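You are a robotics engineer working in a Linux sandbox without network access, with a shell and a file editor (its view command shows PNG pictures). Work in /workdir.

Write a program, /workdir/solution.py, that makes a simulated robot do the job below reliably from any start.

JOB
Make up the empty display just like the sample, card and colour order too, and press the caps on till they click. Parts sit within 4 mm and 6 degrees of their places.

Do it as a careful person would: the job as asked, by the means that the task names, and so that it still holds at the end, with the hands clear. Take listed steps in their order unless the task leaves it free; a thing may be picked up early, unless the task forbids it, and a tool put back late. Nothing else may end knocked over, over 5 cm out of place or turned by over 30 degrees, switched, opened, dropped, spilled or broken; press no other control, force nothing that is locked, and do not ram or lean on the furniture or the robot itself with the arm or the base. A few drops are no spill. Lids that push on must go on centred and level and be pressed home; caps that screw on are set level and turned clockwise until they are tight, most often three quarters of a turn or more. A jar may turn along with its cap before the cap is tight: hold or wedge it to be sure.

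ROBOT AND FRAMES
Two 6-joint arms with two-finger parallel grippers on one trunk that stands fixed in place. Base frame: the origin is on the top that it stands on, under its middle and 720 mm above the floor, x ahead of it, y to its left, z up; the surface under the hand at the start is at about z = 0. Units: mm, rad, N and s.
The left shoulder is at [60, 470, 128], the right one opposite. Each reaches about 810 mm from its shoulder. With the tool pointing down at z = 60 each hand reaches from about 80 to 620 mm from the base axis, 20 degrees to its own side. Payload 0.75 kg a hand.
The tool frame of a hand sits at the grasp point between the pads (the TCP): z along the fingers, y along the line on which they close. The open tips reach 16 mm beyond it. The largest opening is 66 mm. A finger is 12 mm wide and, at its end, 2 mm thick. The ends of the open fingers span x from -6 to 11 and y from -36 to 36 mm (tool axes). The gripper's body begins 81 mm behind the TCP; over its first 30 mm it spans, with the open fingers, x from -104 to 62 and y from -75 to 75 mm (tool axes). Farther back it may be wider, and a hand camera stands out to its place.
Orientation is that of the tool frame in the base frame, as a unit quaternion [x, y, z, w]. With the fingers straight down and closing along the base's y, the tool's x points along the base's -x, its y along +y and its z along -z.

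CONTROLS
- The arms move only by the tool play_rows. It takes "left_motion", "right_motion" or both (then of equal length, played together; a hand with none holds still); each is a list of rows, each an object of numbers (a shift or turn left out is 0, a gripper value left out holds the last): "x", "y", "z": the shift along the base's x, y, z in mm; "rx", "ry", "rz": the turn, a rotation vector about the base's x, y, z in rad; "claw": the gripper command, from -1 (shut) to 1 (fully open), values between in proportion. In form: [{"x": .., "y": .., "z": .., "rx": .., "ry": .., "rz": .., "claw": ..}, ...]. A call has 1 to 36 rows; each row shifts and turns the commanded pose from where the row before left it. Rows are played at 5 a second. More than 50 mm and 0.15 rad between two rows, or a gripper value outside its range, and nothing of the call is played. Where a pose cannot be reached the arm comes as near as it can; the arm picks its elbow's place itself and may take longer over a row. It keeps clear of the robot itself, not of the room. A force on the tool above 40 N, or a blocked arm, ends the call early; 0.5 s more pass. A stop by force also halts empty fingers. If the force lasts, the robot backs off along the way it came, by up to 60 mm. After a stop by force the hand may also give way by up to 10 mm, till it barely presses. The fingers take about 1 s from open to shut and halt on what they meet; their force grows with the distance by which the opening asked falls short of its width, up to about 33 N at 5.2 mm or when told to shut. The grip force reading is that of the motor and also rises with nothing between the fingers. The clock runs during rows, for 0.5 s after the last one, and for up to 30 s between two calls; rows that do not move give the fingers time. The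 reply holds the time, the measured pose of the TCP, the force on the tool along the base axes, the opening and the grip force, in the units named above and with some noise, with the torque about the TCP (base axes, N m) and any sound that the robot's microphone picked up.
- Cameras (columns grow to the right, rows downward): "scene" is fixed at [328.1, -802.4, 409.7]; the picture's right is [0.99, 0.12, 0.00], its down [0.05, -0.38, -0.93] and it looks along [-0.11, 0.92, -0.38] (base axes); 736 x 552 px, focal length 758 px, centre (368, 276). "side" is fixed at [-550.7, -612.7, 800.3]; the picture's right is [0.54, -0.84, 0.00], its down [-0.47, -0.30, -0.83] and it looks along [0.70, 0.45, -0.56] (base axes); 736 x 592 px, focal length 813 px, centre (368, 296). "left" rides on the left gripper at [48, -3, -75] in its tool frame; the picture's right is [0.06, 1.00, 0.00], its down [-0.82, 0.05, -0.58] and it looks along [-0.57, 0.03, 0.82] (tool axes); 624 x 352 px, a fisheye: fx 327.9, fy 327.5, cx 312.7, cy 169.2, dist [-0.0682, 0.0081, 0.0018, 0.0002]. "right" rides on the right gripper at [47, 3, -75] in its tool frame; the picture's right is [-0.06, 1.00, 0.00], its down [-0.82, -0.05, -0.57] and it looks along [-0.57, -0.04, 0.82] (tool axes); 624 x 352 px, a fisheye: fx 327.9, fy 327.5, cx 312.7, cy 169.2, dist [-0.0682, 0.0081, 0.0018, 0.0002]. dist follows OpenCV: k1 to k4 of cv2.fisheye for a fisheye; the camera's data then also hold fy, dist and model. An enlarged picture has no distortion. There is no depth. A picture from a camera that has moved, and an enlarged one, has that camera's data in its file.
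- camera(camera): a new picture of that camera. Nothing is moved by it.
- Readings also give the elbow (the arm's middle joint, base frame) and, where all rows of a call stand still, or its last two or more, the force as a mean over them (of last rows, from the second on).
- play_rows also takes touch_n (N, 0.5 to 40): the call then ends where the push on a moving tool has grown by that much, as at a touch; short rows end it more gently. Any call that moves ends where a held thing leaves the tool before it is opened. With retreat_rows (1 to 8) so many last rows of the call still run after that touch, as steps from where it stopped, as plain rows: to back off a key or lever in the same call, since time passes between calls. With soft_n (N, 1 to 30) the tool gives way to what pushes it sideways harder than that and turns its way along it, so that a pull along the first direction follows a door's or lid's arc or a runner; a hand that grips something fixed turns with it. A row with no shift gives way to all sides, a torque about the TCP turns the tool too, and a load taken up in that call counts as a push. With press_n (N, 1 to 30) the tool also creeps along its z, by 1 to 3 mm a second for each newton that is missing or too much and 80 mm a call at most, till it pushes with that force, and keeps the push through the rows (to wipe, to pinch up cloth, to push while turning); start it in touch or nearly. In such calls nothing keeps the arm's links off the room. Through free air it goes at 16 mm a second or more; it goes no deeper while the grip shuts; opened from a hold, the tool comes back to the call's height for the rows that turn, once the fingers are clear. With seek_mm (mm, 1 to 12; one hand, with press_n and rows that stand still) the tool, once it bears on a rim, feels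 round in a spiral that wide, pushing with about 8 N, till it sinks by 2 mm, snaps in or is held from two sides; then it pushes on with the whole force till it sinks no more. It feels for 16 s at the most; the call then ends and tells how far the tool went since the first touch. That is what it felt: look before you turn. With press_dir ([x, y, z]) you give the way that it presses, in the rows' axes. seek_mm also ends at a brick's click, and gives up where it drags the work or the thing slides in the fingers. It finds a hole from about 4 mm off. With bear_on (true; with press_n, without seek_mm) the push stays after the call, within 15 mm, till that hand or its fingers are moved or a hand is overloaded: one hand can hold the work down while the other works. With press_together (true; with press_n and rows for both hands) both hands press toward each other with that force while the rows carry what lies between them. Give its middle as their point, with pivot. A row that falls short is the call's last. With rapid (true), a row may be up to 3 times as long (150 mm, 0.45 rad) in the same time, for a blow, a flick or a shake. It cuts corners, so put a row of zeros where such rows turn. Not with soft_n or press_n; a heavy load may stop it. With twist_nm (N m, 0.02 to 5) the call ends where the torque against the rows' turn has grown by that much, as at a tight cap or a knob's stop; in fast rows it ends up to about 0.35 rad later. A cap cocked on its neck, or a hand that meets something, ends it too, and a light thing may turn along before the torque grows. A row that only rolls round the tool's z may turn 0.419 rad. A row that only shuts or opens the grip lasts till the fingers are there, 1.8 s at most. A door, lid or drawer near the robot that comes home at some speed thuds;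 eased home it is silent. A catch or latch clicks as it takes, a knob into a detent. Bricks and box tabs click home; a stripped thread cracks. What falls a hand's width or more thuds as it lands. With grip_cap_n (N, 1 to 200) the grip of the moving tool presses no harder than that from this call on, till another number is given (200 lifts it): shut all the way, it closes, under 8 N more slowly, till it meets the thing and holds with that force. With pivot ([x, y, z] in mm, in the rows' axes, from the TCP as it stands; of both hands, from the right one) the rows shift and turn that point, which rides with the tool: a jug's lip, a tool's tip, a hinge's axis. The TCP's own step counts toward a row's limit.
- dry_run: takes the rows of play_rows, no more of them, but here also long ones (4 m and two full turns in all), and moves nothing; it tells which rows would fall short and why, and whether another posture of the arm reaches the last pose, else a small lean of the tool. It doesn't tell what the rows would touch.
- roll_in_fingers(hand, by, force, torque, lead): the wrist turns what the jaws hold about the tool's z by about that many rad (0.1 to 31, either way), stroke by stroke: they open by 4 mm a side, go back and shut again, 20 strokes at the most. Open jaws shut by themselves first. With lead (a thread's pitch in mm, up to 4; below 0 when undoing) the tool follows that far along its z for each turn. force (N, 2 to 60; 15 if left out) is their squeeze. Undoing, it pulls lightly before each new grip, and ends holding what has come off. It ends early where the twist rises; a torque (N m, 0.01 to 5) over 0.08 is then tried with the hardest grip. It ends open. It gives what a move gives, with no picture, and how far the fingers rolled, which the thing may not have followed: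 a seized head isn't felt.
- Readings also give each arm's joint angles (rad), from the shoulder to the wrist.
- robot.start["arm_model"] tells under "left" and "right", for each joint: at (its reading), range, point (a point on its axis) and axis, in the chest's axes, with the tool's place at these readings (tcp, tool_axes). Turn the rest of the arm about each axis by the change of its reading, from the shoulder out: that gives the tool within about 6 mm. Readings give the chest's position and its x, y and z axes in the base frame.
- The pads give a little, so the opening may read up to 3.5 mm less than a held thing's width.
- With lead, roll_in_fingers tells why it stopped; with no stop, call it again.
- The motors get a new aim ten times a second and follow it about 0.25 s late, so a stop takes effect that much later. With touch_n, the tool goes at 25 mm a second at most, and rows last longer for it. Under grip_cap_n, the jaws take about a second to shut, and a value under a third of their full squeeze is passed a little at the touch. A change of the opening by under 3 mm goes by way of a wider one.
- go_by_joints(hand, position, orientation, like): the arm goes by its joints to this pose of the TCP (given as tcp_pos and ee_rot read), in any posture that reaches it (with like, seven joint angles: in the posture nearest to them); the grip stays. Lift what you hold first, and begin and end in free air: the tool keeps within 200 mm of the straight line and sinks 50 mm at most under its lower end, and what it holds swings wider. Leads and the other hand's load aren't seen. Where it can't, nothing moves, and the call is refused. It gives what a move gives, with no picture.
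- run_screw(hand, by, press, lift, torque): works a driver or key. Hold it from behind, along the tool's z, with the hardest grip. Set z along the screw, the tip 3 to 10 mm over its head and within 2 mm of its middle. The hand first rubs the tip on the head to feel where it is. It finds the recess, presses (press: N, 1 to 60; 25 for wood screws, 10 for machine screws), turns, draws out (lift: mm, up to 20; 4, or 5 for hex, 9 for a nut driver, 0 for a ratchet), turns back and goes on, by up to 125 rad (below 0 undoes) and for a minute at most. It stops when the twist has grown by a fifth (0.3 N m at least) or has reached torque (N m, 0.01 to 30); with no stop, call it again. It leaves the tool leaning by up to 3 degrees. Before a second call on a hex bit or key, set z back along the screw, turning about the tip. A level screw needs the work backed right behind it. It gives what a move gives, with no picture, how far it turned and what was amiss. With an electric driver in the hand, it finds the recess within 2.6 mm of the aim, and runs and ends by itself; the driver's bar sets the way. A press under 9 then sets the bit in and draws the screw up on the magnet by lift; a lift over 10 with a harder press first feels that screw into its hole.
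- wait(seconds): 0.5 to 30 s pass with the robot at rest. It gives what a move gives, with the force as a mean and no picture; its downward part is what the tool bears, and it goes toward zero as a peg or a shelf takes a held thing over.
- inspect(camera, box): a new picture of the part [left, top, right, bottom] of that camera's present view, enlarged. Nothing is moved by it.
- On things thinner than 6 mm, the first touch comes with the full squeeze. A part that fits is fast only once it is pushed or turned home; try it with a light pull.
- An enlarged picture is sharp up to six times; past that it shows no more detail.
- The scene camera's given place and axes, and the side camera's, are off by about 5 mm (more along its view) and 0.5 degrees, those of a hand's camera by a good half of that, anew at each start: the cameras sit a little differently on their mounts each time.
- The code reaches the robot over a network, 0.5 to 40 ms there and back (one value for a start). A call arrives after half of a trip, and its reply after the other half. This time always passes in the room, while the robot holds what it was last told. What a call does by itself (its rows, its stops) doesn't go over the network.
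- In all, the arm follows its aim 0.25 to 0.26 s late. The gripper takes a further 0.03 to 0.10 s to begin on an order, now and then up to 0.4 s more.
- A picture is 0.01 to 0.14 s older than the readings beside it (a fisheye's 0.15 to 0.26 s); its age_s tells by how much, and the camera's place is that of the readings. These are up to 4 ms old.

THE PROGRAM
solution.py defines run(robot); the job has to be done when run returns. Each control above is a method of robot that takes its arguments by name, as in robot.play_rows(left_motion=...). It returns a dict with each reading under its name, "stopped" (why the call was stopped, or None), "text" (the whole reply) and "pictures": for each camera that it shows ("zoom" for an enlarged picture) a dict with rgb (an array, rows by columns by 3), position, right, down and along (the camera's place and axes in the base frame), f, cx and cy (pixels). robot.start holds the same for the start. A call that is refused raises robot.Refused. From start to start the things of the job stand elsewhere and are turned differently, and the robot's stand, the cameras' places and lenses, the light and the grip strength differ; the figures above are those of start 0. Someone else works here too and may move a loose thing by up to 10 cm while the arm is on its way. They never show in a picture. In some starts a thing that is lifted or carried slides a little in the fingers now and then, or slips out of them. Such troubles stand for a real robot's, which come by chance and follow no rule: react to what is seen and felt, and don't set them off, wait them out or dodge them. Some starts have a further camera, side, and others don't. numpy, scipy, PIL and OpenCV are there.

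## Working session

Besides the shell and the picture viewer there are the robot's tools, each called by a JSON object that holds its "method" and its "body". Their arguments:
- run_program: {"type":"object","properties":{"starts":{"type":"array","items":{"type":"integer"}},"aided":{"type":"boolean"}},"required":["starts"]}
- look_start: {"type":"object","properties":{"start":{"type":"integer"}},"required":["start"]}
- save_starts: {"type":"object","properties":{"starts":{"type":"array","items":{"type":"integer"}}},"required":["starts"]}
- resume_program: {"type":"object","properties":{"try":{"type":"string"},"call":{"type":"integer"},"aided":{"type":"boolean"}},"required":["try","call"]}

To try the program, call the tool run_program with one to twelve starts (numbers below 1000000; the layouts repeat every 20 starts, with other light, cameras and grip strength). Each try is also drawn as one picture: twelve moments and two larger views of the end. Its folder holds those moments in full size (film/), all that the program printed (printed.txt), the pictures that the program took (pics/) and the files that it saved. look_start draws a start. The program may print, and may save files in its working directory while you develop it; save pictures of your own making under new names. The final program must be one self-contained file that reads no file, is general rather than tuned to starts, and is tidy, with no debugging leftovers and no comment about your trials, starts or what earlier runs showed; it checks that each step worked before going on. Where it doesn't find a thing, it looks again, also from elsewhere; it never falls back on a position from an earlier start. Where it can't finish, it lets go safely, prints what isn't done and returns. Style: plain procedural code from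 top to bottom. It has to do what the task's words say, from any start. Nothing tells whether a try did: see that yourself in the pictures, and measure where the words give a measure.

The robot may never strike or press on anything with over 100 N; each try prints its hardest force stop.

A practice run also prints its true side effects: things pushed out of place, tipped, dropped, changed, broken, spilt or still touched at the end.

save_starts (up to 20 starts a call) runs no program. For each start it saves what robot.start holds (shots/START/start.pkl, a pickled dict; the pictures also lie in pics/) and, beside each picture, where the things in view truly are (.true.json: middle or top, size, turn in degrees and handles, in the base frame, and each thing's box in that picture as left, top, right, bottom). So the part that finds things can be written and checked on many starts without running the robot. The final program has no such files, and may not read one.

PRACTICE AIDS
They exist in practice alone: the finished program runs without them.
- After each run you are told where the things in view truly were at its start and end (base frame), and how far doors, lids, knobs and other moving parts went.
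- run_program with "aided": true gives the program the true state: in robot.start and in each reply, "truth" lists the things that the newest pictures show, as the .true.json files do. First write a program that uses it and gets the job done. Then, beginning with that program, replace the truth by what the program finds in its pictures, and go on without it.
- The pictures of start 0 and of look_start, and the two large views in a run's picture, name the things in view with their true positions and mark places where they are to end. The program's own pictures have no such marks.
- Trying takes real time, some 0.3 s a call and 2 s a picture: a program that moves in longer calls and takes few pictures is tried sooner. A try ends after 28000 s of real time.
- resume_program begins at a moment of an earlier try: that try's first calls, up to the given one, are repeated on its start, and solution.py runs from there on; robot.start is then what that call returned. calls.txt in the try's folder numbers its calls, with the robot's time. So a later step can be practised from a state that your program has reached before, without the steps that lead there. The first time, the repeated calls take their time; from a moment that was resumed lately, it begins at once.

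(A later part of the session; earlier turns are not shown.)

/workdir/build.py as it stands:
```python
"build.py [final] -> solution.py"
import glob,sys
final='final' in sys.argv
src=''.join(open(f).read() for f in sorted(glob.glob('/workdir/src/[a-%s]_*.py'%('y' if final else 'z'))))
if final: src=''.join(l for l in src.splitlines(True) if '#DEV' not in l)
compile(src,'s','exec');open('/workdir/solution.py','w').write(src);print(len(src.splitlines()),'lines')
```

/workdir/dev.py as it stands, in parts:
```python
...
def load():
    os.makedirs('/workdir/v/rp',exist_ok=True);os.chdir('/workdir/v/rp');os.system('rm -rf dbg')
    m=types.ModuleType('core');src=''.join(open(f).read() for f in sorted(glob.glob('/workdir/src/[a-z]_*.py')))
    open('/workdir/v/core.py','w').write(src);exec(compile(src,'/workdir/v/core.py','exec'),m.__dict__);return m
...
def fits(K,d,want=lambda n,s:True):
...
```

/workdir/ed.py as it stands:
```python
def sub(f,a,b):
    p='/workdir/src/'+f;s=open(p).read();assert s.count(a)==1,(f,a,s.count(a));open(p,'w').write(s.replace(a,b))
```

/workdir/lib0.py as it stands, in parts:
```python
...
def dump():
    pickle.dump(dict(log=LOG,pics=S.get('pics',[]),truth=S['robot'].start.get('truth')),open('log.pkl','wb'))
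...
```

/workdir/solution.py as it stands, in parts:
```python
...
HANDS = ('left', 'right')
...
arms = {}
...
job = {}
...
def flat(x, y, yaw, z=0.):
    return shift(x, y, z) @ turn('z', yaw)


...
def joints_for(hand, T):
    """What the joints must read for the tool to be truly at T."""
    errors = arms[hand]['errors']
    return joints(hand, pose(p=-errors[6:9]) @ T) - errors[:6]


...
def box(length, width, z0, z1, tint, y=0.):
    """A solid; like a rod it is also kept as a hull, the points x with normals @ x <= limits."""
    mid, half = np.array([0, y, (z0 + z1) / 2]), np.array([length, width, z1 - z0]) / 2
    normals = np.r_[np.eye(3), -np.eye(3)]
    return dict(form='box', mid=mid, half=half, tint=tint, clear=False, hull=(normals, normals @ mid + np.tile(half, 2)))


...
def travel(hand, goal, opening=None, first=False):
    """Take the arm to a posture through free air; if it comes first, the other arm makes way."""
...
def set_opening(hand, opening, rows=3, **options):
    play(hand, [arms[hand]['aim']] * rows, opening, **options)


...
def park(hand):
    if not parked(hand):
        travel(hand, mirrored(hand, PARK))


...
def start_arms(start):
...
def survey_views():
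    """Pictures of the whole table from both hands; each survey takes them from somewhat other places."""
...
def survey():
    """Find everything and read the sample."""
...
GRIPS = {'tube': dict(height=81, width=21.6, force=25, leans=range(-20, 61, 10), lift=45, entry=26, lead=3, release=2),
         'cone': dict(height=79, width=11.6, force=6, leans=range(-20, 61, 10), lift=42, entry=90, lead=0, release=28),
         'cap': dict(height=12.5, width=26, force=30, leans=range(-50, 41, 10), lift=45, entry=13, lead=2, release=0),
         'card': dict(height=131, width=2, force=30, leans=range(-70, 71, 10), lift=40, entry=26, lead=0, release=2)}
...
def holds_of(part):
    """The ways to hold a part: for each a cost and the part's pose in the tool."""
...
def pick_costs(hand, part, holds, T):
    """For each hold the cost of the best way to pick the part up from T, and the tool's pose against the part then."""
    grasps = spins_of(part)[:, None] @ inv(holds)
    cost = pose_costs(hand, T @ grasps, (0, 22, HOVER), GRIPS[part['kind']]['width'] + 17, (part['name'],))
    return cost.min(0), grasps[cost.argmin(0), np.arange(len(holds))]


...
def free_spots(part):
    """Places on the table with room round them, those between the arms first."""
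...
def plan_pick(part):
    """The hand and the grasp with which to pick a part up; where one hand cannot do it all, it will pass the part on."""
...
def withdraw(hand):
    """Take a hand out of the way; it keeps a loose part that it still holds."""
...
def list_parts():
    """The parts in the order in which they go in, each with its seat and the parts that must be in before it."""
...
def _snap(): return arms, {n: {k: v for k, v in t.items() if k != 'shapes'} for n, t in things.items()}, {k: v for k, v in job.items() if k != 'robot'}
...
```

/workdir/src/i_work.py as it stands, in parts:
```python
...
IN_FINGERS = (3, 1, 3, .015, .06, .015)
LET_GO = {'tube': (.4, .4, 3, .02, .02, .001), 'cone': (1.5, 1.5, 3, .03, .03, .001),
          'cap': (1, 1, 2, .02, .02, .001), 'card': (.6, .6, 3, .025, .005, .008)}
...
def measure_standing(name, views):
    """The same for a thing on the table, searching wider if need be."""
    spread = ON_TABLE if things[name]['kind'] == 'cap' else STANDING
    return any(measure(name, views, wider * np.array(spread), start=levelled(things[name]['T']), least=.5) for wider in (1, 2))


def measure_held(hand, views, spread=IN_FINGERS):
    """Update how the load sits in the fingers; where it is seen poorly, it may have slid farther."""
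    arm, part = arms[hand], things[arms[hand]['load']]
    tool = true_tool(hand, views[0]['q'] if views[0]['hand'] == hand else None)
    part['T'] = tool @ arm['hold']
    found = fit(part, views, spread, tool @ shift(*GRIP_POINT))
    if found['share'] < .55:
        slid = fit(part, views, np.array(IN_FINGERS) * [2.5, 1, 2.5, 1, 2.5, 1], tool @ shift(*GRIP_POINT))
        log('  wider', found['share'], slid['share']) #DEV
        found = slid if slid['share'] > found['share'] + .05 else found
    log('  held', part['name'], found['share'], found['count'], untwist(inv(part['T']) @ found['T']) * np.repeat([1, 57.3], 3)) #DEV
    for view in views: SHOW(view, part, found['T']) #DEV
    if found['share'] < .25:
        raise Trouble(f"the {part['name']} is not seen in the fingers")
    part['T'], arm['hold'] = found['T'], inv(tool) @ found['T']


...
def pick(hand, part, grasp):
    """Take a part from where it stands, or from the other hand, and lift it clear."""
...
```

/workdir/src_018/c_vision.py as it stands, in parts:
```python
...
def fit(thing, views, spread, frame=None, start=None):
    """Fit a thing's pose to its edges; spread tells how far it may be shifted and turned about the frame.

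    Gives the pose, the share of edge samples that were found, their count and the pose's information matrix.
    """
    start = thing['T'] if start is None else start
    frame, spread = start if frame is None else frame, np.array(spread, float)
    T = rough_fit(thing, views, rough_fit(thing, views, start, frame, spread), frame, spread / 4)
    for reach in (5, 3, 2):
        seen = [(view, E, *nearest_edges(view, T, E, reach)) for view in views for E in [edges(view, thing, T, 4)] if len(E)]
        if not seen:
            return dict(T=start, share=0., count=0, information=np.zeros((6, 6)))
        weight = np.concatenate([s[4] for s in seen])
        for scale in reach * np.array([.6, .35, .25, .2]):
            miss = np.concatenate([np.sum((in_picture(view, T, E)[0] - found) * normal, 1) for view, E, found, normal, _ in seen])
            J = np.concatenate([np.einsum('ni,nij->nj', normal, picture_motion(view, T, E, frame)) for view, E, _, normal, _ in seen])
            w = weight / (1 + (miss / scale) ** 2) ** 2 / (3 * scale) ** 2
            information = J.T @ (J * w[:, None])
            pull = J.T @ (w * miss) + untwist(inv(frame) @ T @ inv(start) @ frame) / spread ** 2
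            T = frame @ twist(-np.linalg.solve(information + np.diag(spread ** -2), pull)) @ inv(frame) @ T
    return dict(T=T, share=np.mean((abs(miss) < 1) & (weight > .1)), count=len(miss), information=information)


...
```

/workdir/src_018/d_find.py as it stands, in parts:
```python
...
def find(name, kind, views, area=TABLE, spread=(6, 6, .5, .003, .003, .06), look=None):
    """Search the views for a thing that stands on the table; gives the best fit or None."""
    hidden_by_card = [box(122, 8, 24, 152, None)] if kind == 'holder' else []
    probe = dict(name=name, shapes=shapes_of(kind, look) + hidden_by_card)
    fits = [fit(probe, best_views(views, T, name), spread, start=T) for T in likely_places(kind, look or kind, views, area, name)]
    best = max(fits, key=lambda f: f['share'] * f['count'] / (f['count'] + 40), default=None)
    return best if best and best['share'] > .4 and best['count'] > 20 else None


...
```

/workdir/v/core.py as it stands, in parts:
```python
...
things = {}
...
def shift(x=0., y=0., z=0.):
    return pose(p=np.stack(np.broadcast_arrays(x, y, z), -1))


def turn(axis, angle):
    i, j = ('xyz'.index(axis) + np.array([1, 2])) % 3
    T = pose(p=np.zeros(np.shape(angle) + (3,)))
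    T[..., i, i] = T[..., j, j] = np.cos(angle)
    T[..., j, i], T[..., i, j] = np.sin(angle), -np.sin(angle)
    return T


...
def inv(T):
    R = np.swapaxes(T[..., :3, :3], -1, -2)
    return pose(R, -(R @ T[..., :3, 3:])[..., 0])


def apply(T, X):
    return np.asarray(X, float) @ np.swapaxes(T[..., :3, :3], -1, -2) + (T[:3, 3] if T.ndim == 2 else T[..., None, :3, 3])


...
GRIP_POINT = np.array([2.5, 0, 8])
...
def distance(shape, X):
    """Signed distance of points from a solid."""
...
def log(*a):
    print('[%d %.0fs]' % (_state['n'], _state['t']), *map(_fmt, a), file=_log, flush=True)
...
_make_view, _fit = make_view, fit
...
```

View /workdir/v/m.jpg

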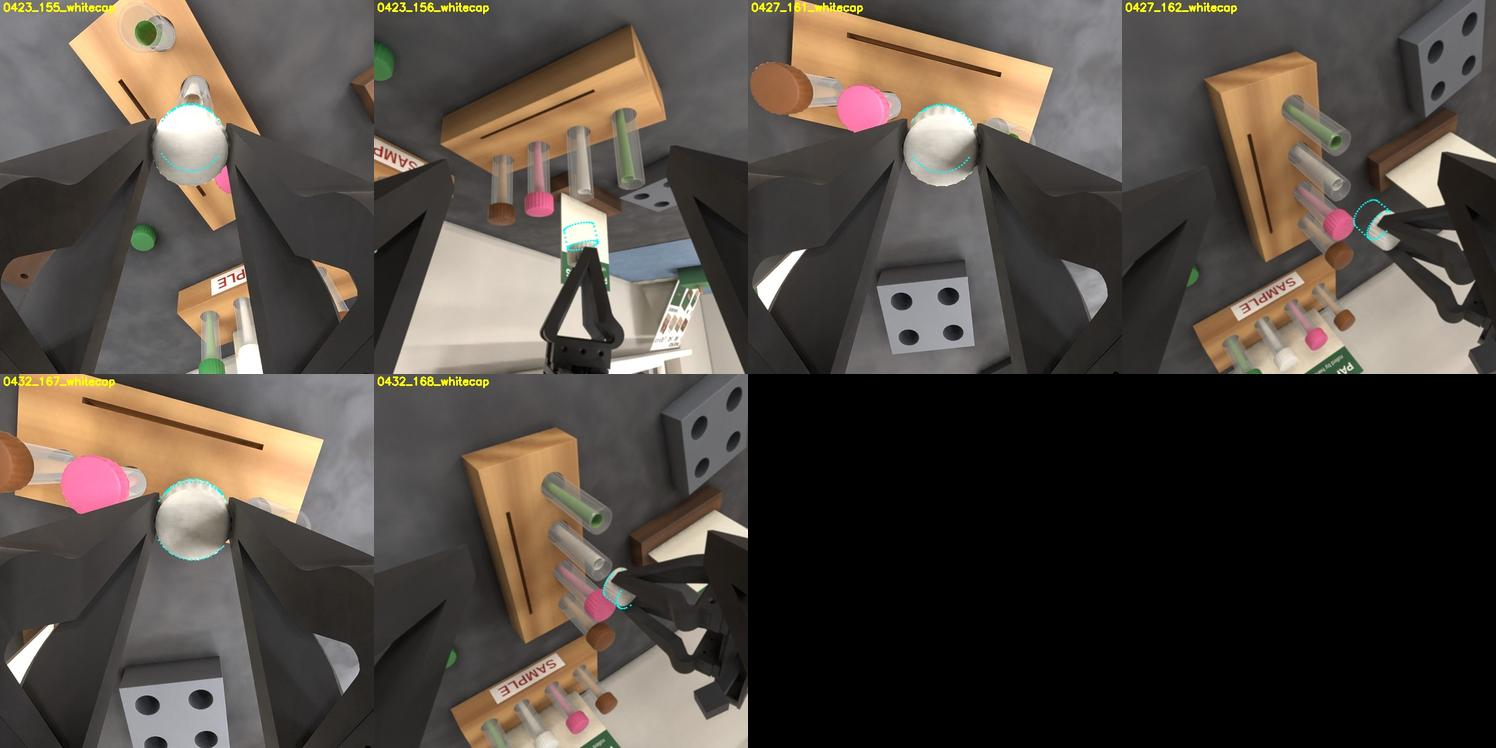

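```bash
cd /workdir && cat > /tmp/p3.py <<'E'
import sys; sys.path.insert(0,'/workdir')
from ed import sub
sub('c_vision.py', """    return dict(T=T, share=np.mean((abs(miss) < 1) & (weight > .1)), count=len(miss), information=information)""",
"""    ribbed = thing.get('kind') == 'cap'
    return dict(T=T, share=np.mean((abs(miss) < 1 + .7 * ribbed) & (weight > .1)), count=len(miss), information=information)""")
sub('d_find.py', "probe = dict(name=name, shapes=", "probe = dict(name=name, kind=kind, shapes=")
s=open('/workdir/src/i_work.py').read()
a=s.index("    part['T'] = tool @ arm['hold']\n    found = fit"); b=s.index("    log('  held'")
s=s[:a]+'''    part['T'], pads = tool @ arm['hold'], tool @ shift(*GRIP_POINT)
    found = fit(part, views, spread, pads)
    if found['share'] < .55:
        slid = [fit(part, views, IN_FINGERS, pads, pads @ shift(x, 0, z) @ turn('y', angle) @ inv(pads) @ part['T']) for x, z, angle in SLIDES]
        log('  wider', found['share'], [f['share'] for f in slid]) #DEV
        slid = [f for f in slid if f['share'] > found['share'] + .12 and distance(part['shapes'][0], apply(inv(f['T']), pads[:3, 3])) < 6]
        found = max(slid, key=lambda f: f['share'], default=found)
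'''+s[b:]
open('/workdir/src/i_work.py','w').write(s)
sub('i_work.py', "LET_GO = {", "SLIDES = ((0, 0, 0), (7, 0, 0), (-7, 0, 0), (0, 7, 0), (0, -7, 0), (0, 0, .17), (0, 0, -.17))\nLET_GO = {")
E
python3 /tmp/p3.py && cat > t21.py <<'E'
"re-fit logged cap fits; also with the cap displaced (should not be seen)"
from dev import *
import collections
K=load();D=collections.defaultdict(list)
for d in sorted(glob.glob('/workdir/runs/018_start1[0489]')):
    d=os.path.basename(d)
    for n,s in fits(K,d,lambda n,s:'cap' in s['name'] and s['spread'][0]<7):
        th=K.things[s['name']];by=s['by'].split('/')[-1]+str(len(s['views']))+s['name'][0]
        D[by].append(K._fit(th,s['views'],s['spread'],s['frame'],s['start'])['share'])
        if 'pick' in s['by']: D['away'].append(K._fit(th,s['views'],np.array(s['spread'])*2,None,K.shift(0,45)@th['T'])['share'])
        else: D['away2'].append(K._fit(th,s['views'],s['spread'],None,K.shift(0,0,-25)@th['T'])['share'])
for k in sorted(D): print(k,len(D[k]),np.percentile(D[k],[0,10,50,90,100]).round(2))
E
python3 t21.py
```

```text
away 33 [0.   0.   0.   0.   0.05]
away2 50 [0.05 0.11 0.29 0.45 0.54]
is_at1p 1 [0.23 0.23 0.23 0.23 0.23]
measure_at_seat2b 8 [0.56 0.58 0.63 0.76 0.78]
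measure_at_seat2g 8 [0.67 0.68 0.83 0.93 0.96]
measure_at_seat2p 8 [0.76 0.77 0.79 0.85 0.86]
measure_at_seat2w 9 [0.33 0.43 0.54 0.62 0.62]
pick1b 8 [0.55 0.63 0.75 0.96 0.99]
pick1g 8 [0.66 0.72 0.89 0.96 0.97]
pick1p 9 [0.   0.62 0.86 0.93 1.  ]
pick1w 8 [0.6  0.61 0.75 0.94 0.96]
put2b 4 [0.61 0.65 0.79 0.87 0.89]
put2g 4 [0.86 0.88 0.94 0.98 0.99]
put2p 4 [0.87 0.88 0.89 0.91 0.92]
put2w 4 [0.64 0.65 0.75 0.89 0.91]
```

```bash
cd /workdir && sed -i "s/start=levelled(things\[name\]\['T'\]), least=.5)/start=levelled(things[name]['T']), least=.45)/" src/i_work.py && python3 build.py && cat > exp/e4.py <<'E'

def drop(name, h, a, k, lean=None):
    part = things[name]
    if lean is not None: GRIPS[part['kind']]['leans'] = [lean]
    hand, grasp = plan_pick(part) if lean is None else min(((pick_costs(h_, part, holds_of(part)[1], part['T']), h_) for h_ in HANDS), key=lambda o: o[0][0].min())[::-1]
    if lean is not None: grasp = grasp[1][0]
    pick(hand, part, grasp)
    opts = []
    for spot in free_spots(part)[k:k + 40:2]:
        for yaw in np.arange(0, 6.2, .785):
            T = spot @ shift(z=h) @ turn('z', yaw) @ turn('y', a)
            c, g = pick_costs(hand, part, arms[hand]['hold'][None], T)
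            opts.append((c[0] + .02 * len(opts) / 8, T @ g[0]))
    c, tool = min(opts, key=lambda o: o[0])
    travel(hand, joints_for(hand, tool), first=True)
    log('DROP', name, h, a, c, part['T'][:3, 3])
    arms[hand]['load'] = part['on'] = None
    set_opening(hand, 50, 6)
    ghost = flat(*part['T'][:2, 3], 0.)
    del things[name]
    things['ghost ' + name] = dict(name='ghost ' + name, kind='holder', shapes=[box(70, 70, -1, 0.1, None)], T=ghost, on=None, colour=None)
    park(hand)

def _run(robot):
    job.update(robot=robot, surveys=0)
    start_arms(robot.start)
    survey()
    list_parts()
    for args in (('tube 1', 60, 0, 0), ('tube 2', 120, .15, 0), ('white cone', 100, 0, 0), ('brown cone', 100, 0, 0), ('green cap', 200, 0.1, 0),
                 ('pink cap', 25, 1.57, 0, 40), ('brown cap', 110, 2.5, 0, 40), ('card', 100, 0, 0)):
        try: drop(*args)
        except Trouble as t:
            log('TROUBLE', t)
            for h in HANDS: arms[h]['load'] = None; set_opening(h, 60); withdraw(h)
    for n in [n for n in things if n.startswith('ghost')]: del things[n]
    log('SURVEY')
    views = survey_views()
    pickle.dump((_snap(), [{k: v for k, v in view.items() if k != 'gradients'} for view in views]), open('views.pkl', 'wb'))
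E
cat exp/e4.py >> solution.py
```

```text
1745 lines
```

{"method": "run_program", "body": {"starts": [4,10,14]}}

```text
start 4: the program ran to its end; ended at 195 s after 80 calls; force stops 0; side effects: none; picture: runs/019_start4/film.png
truly, at the start (base frame, mm): display block middle [424.0, 1.0, 17.0], turned -19.0 degrees; header card middle [397.0, 195.0, 79.0], turned -88.0 degrees; clear tube middle [256.0, 231.0, 52.0], turned -116.0 degrees; brown cone middle [365.0, -191.0, 48.0], turned -60.0 degrees; clear tube middle [234.0, 186.0, 52.0], turned -116.0 degrees; pink cone middle [321.0, -216.0, 48.0], turned -60.0 degrees; clear tube middle [301.0, 209.0, 52.0], turned -116.0 degrees; white cone middle [390.0, -235.0, 48.0], turned -60.0 degrees; clear tube middle [279.0, 164.0, 52.0], turned -116.0 degrees; green cone middle [346.0, -259.0, 48.0], turned -60.0 degrees; brown cap middle [285.0, -109.0, 8.0], turned -169.0 degrees; pink cap middle [231.0, -333.0, 8.0], turned -79.0 degrees; white cap middle [221.0, -61.0, 8.0], turned 123.0 degrees; green cap middle [139.0, -236.0, 8.0], turned -114.0 degrees; cone rack middle [356.0, -225.0, 14.0], turned -60.0 degrees; card holder middle [395.0, 195.0, 12.0], turned -88.0 degrees
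truly, at the end (base frame, mm): display block middle [424.0, 1.0, 17.0], turned -19.0 degrees; header card middle [397.0, 195.0, 79.0], turned -88.0 degrees; clear tube middle [255.0, 233.0, 52.0], turned -117.0 degrees; brown cone middle [365.0, -192.0, 48.0], turned -61.0 degrees; clear tube middle [202.0, -17.0, 11.0], turned 136.0 degrees; pink cone middle [321.0, -216.0, 48.0], turned -61.0 degrees; clear tube middle [300.0, 210.0, 52.0], turned -117.0 degrees; white cone middle [295.0, -48.0, 42.0], turned 140.0 degrees; clear tube middle [140.0, 1.0, 47.0], turned 80.0 degrees; green cone middle [345.0, -260.0, 48.0], turned -61.0 degrees; brown cap middle [285.0, -109.0, 8.0], turned -169.0 degrees; pink cap middle [231.0, -333.0, 8.0], turned -79.0 degrees; white cap middle [221.0, -61.0, 8.0], turned 123.0 degrees; green cap middle [139.0, -236.0, 8.0], turned -114.0 degrees; cone rack middle [355.0, -226.0, 14.0], turned -61.0 degrees; tube rack middle [266.0, 200.0, 15.0], turned -117.0 degrees
CRASH ts
    cost = seat_costs(hand, part, holds, spins_of(part))
  File "solution.py", line 1163, in seat_costs
    return pose_costs(hand, seat_of(part) @ spins[:, None] @ inv(holds), (grip['release'], grip['entry'], grip['entry'] + 35),
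                            ~~~~~~~^^^^^^
  File "solution.py", line 1123, in seat_of
    return things[base]['T'] @ place
           ~~~~~~^^^^^^
KeyError: 'tube 1'

start 10: the program ran to its end; ended at 159 s after 69 calls; force stops 0; side effects: none; picture: runs/019_start10/film.png
truly, at the start (base frame, mm): display block middle [320.0, 115.0, 17.0], turned -44.0 degrees; header card middle [504.0, 256.0, 79.0], turned -77.0 degrees; clear tube middle [337.0, 356.0, 52.0], turned -106.0 degrees; brown cone middle [408.0, -175.0, 48.0], turned -103.0 degrees; clear tube middle [323.0, 308.0, 52.0], turned -106.0 degrees; pink cone middle [360.0, -163.0, 48.0], turned -103.0 degrees; clear tube middle [385.0, 342.0, 52.0], turned -106.0 degrees; white cone middle [397.0, -223.0, 48.0], turned -103.0 degrees; clear tube middle [371.0, 294.0, 52.0], turned -106.0 degrees; green cone middle [348.0, -212.0, 48.0], turned -103.0 degrees; brown cap middle [157.0, -133.0, 8.0], turned -99.0 degrees; pink cap middle [290.0, -219.0, 8.0], turned -174.0 degrees; white cap middle [333.0, -74.0, 8.0], turned -171.0 degrees; green cap middle [468.0, 101.0, 8.0], turned -85.0 degrees; cone rack middle [378.0, -193.0, 14.0], turned -103.0 degrees; tube rack middle [354.0, 325.0, 15.0], turned -106.0 degrees
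truly, at the end (base frame, mm): display block middle [320.0, 115.0, 17.0], turned -44.0 degrees; header card middle [504.0, 256.0, 79.0], turned -77.0 degrees; clear tube middle [335.0, 357.0, 52.0], turned -107.0 degrees; brown cone middle [408.0, -175.0, 48.0], turned -103.0 degrees; clear tube middle [312.0, -31.0, 11.0], turned 59.0 degrees; pink cone middle [360.0, -163.0, 48.0], turned -103.0 degrees; clear tube middle [383.0, 343.0, 52.0], turned -107.0 degrees; white cone middle [397.0, -223.0, 48.0], turned -103.0 degrees; clear tube middle [160.0, 0.0, 47.0], turned 93.0 degrees; green cone middle [348.0, -212.0, 48.0], turned -103.0 degrees; brown cap middle [157.0, -133.0, 8.0], turned -99.0 degrees; pink cap middle [290.0, -219.0, 8.0], turned -174.0 degrees; white cap middle [333.0, -74.0, 8.0], turned -171.0 degrees; green cap middle [468.0, 101.0, 8.0], turned -85.0 degrees; tube rack middle [352.0, 326.0, 15.0], turned -107.0 degrees
CRASH ts
    cost = seat_costs(hand, part, holds, spins_of(part))
  File "solution.py", line 1163, in seat_costs
    return pose_costs(hand, seat_of(part) @ spins[:, None] @ inv(holds), (grip['release'], grip['entry'], grip['entry'] + 35),
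                            ~~~~~~~^^^^^^
  File "solution.py", line 1123, in seat_of
    return things[base]['T'] @ place
           ~~~~~~^^^^^^
KeyError: 'tube 1'

start 14: the program ran to its end; ended at 192 s after 83 calls; force stops 0; side effects: none; picture: runs/019_start14/film.png
truly, at the start (base frame, mm): display block middle [178.0, 68.0, 17.0], turned -82.0 degrees; header card middle [488.0, 288.0, 79.0], turned -71.0 degrees; clear tube middle [336.0, 207.0, 52.0], turned -84.0 degrees; brown cone middle [428.0, -148.0, 48.0], turned -91.0 degrees; clear tube middle [341.0, 158.0, 52.0], turned -84.0 degrees; pink cone middle [378.0, -147.0, 48.0], turned -91.0 degrees; clear tube middle [386.0, 212.0, 52.0], turned -84.0 degrees; white cone middle [427.0, -198.0, 48.0], turned -91.0 degrees; clear tube middle [391.0, 162.0, 52.0], turned -84.0 degrees; green cone middle [377.0, -197.0, 48.0], turned -91.0 degrees; brown cap middle [490.0, -67.0, 8.0], turned -116.0 degrees; pink cap middle [270.0, -247.0, 8.0], turned 142.0 degrees; white cap middle [462.0, 157.0, 8.0], turned 50.0 degrees; green cap middle [82.0, -53.0, 8.0], turned 112.0 degrees; cone rack middle [403.0, -173.0, 14.0], turned -91.0 degrees; tube rack middle [363.0, 185.0, 15.0], turned -84.0 degrees
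truly, at the end (base frame, mm): display block middle [178.0, 68.0, 17.0], turned -82.0 degrees; header card middle [488.0, 288.0, 79.0], turned -71.0 degrees; clear tube middle [284.0, -55.0, 11.0], turned 164.0 degrees; brown cone middle [428.0, -148.0, 48.0], turned -92.0 degrees; clear tube middle [402.0, 67.0, 47.0], turned -179.0 degrees; pink cone middle [378.0, -147.0, 48.0], turned -92.0 degrees; clear tube middle [385.0, 213.0, 52.0], turned -85.0 degrees; white cone middle [228.0, -137.0, 5.0], turned 143.0 degrees; clear tube middle [390.0, 164.0, 52.0], turned -85.0 degrees; green cone middle [377.0, -197.0, 48.0], turned -91.0 degrees; brown cap middle [490.0, -67.0, 8.0], turned -116.0 degrees; pink cap middle [270.0, -247.0, 8.0], turned 142.0 degrees; white cap middle [462.0, 157.0, 8.0], turned 50.0 degrees; green cap middle [82.0, -53.0, 8.0], turned 112.0 degrees; card holder middle [486.0, 287.0, 12.0], turned -71.0 degrees
CRASH ts
    cost = seat_costs(hand, part, holds, spins_of(part))
  File "solution.py", line 1163, in seat_costs
    return pose_costs(hand, seat_of(part) @ spins[:, None] @ inv(holds), (grip['release'], grip['entry'], grip['entry'] + 35),
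                            ~~~~~~~^^^^^^
  File "solution.py", line 1123, in seat_of
    return things[base]['T'] @ place
           ~~~~~~^^^^^^
KeyError: 'tube 1'
```

```bash
cd /workdir && python3 - <<'E'
s=open('exp/e4.py').read()
a=s.index("    if lean is not None: GRIPS"); b=s.index("    pick(hand, part, grasp)")
s=s[:a]+"""    GRIPS[part['kind']]['leans'] = [lean] if lean else [0, 10, 20, 30, 40]
    hand, (c, g) = min(((h_, pick_costs(h_, part, holds_of(part)[1], part['T'])) for h_ in HANDS), key=lambda o: o[1][0].min())
    if not np.isfinite(c.min()): return log('SKIP', name)
    grasp = g[c.argmin()]
"""+s[b:]
open('exp/e4.py','w').write(s)
E
python3 build.py && cat exp/e4.py >> solution.py
```

```text
1745 lines
```

{"method": "run_program", "body": {"starts": [4,10,14]}}

```text
start 4: the program ran to its end; ended at 402 s after 180 calls; force stops 0; side effects: dsp cap0 on the floor; picture: runs/020_start4/film.png
truly, at the start (base frame, mm): display block middle [424.0, 1.0, 17.0], turned -19.0 degrees; header card middle [397.0, 195.0, 79.0], turned -88.0 degrees; clear tube middle [256.0, 231.0, 52.0], turned -116.0 degrees; brown cone middle [365.0, -191.0, 48.0], turned -60.0 degrees; clear tube middle [234.0, 186.0, 52.0], turned -116.0 degrees; pink cone middle [321.0, -216.0, 48.0], turned -60.0 degrees; clear tube middle [301.0, 209.0, 52.0], turned -116.0 degrees; white cone middle [390.0, -235.0, 48.0], turned -60.0 degrees; clear tube middle [279.0, 164.0, 52.0], turned -116.0 degrees; green cone middle [346.0, -259.0, 48.0], turned -60.0 degrees; brown cap middle [285.0, -109.0, 8.0], turned -169.0 degrees; pink cap middle [231.0, -333.0, 8.0], turned -79.0 degrees; white cap middle [221.0, -61.0, 8.0], turned 123.0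 degrees; green cap middle [139.0, -236.0, 8.0], turned -114.0 degrees; cone rack middle [356.0, -225.0, 14.0], turned -60.0 degrees; card holder middle [395.0, 195.0, 12.0], turned -88.0 degrees
truly, at the end (base frame, mm): display block middle [424.0, 1.0, 17.0], turned -19.0 degrees; header card middle [231.0, 37.0, 18.0], turned -7.0 degrees; clear tube middle [255.0, 233.0, 52.0], turned -117.0 degrees; brown cone middle [365.0, -192.0, 48.0], turned -61.0 degrees; clear tube middle [276.0, 67.0, 11.0], turned 143.0 degrees; pink cone middle [321.0, -216.0, 48.0], turned -61.0 degrees; clear tube middle [300.0, 211.0, 52.0], turned -117.0 degrees; white cone middle [308.0, 10.0, 5.0], turned 15.0 degrees; clear tube middle [141.0, -1.0, 47.0], turned 122.0 degrees; green cone middle [345.0, -260.0, 48.0], turned -61.0 degrees; brown cap middle [6.0, -288.0, -707.0], turned 49.0 degrees; pink cap middle [153.0, 78.0, 13.0], turned 48.0 degrees; white cap middle [221.0, -61.0, 8.0], turned 123.0 degrees; green cap middle [319.0, 61.0, 8.0], turned 81.0 degrees; cone rack middle [355.0, -226.0, 14.0], turned -61.0 degrees; tube rack middle [266.0, 200.0, 15.0], turned -117.0 degrees

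start 10: the program ran to its end; ended at 417 s after 185 calls; force stops 0; side effects: none; picture: runs/020_start10/film.png
truly, at the start (base frame, mm): display block middle [320.0, 115.0, 17.0], turned -44.0 degrees; header card middle [504.0, 256.0, 79.0], turned -77.0 degrees; clear tube middle [337.0, 356.0, 52.0], turned -106.0 degrees; brown cone middle [408.0, -175.0, 48.0], turned -103.0 degrees; clear tube middle [323.0, 308.0, 52.0], turned -106.0 degrees; pink cone middle [360.0, -163.0, 48.0], turned -103.0 degrees; clear tube middle [385.0, 342.0, 52.0], turned -106.0 degrees; white cone middle [397.0, -223.0, 48.0], turned -103.0 degrees; clear tube middle [371.0, 294.0, 52.0], turned -106.0 degrees; green cone middle [348.0, -212.0, 48.0], turned -103.0 degrees; brown cap middle [157.0, -133.0, 8.0], turned -99.0 degrees; pink cap middle [290.0, -219.0, 8.0], turned -174.0 degrees; white cap middle [333.0, -74.0, 8.0], turned -171.0 degrees; green cap middle [468.0, 101.0, 8.0], turned -85.0 degrees; cone rack middle [378.0, -193.0, 14.0], turned -103.0 degrees; tube rack middle [354.0, 325.0, 15.0], turned -106.0 degrees
truly, at the end (base frame, mm): display block middle [320.0, 115.0, 17.0], turned -44.0 degrees; header card middle [149.0, 120.0, 13.0], turned 2.0 degrees; clear tube middle [335.0, 358.0, 52.0], turned -107.0 degrees; brown cone middle [341.0, -24.0, 42.0], turned 91.0 degrees; clear tube middle [222.0, 39.0, 11.0], turned 36.0 degrees; pink cone middle [358.0, -164.0, 48.0], turned -104.0 degrees; clear tube middle [383.0, 343.0, 52.0], turned -107.0 degrees; white cone middle [273.0, -68.0, 5.0], turned 136.0 degrees; clear tube middle [162.0, 2.0, 47.0], turned 116.0 degrees; green cone middle [346.0, -213.0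, 48.0], turned -104.0 degrees; brown cap middle [479.0, -213.0, 8.0], turned 78.0 degrees; pink cap middle [439.0, -8.0, 13.0], turned 0.0 degrees; white cap middle [333.0, -74.0, 8.0], turned -171.0 degrees; green cap middle [336.0, 68.0, 42.0], turned -149.0 degrees; tube rack middle [351.0, 326.0, 15.0], turned -107.0 degrees; cone rack middle [376.0, -194.0, 14.0], turned -104.0 degrees

start 14: the program ran to its end; ended at 401 s after 181 calls; force stops 0; side effects: none; picture: runs/020_start14/film.png
truly, at the start (base frame, mm): display block middle [178.0, 68.0, 17.0], turned -82.0 degrees; header card middle [488.0, 288.0, 79.0], turned -71.0 degrees; clear tube middle [336.0, 207.0, 52.0], turned -84.0 degrees; brown cone middle [428.0, -148.0, 48.0], turned -91.0 degrees; clear tube middle [341.0, 158.0, 52.0], turned -84.0 degrees; pink cone middle [378.0, -147.0, 48.0], turned -91.0 degrees; clear tube middle [386.0, 212.0, 52.0], turned -84.0 degrees; white cone middle [427.0, -198.0, 48.0], turned -91.0 degrees; clear tube middle [391.0, 162.0, 52.0], turned -84.0 degrees; green cone middle [377.0, -197.0, 48.0], turned -91.0 degrees; brown cap middle [490.0, -67.0, 8.0], turned -116.0 degrees; pink cap middle [270.0, -247.0, 8.0], turned 142.0 degrees; white cap middle [462.0, 157.0, 8.0], turned 50.0 degrees; green cap middle [82.0, -53.0, 8.0], turned 112.0 degrees; cone rack middle [403.0, -173.0, 14.0], turned -91.0 degrees; tube rack middle [363.0, 185.0, 15.0], turned -84.0 degrees
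truly, at the end (base frame, mm): display block middle [178.0, 68.0, 17.0], turned -82.0 degrees; header card middle [313.0, 117.0, 26.0], turned -68.0 degrees; clear tube middle [355.0, 11.0, 11.0], turned -123.0 degrees; brown cone middle [362.0, -286.0, 5.0], turned -151.0 degrees; clear tube middle [438.0, 14.0, 11.0], turned 33.0 degrees; pink cone middle [377.0, -147.0, 48.0], turned -91.0 degrees; clear tube middle [386.0, 213.0, 52.0], turned -85.0 degrees; white cone middle [347.0, -86.0, 5.0], turned 89.0 degrees; clear tube middle [390.0, 163.0, 52.0], turned -85.0 degrees; green cone middle [376.0, -197.0, 48.0], turned -91.0 degrees; brown cap middle [-33.0, -239.0, 13.0], turned -162.0 degrees; pink cap middle [278.0, -139.0, 8.0], turned 88.0 degrees; white cap middle [462.0, 157.0, 8.0], turned 50.0 degrees; green cap middle [393.0, -35.0, 8.0], turned -43.0 degrees; card holder middle [486.0, 287.0, 12.0], turned -71.0 degrees
```

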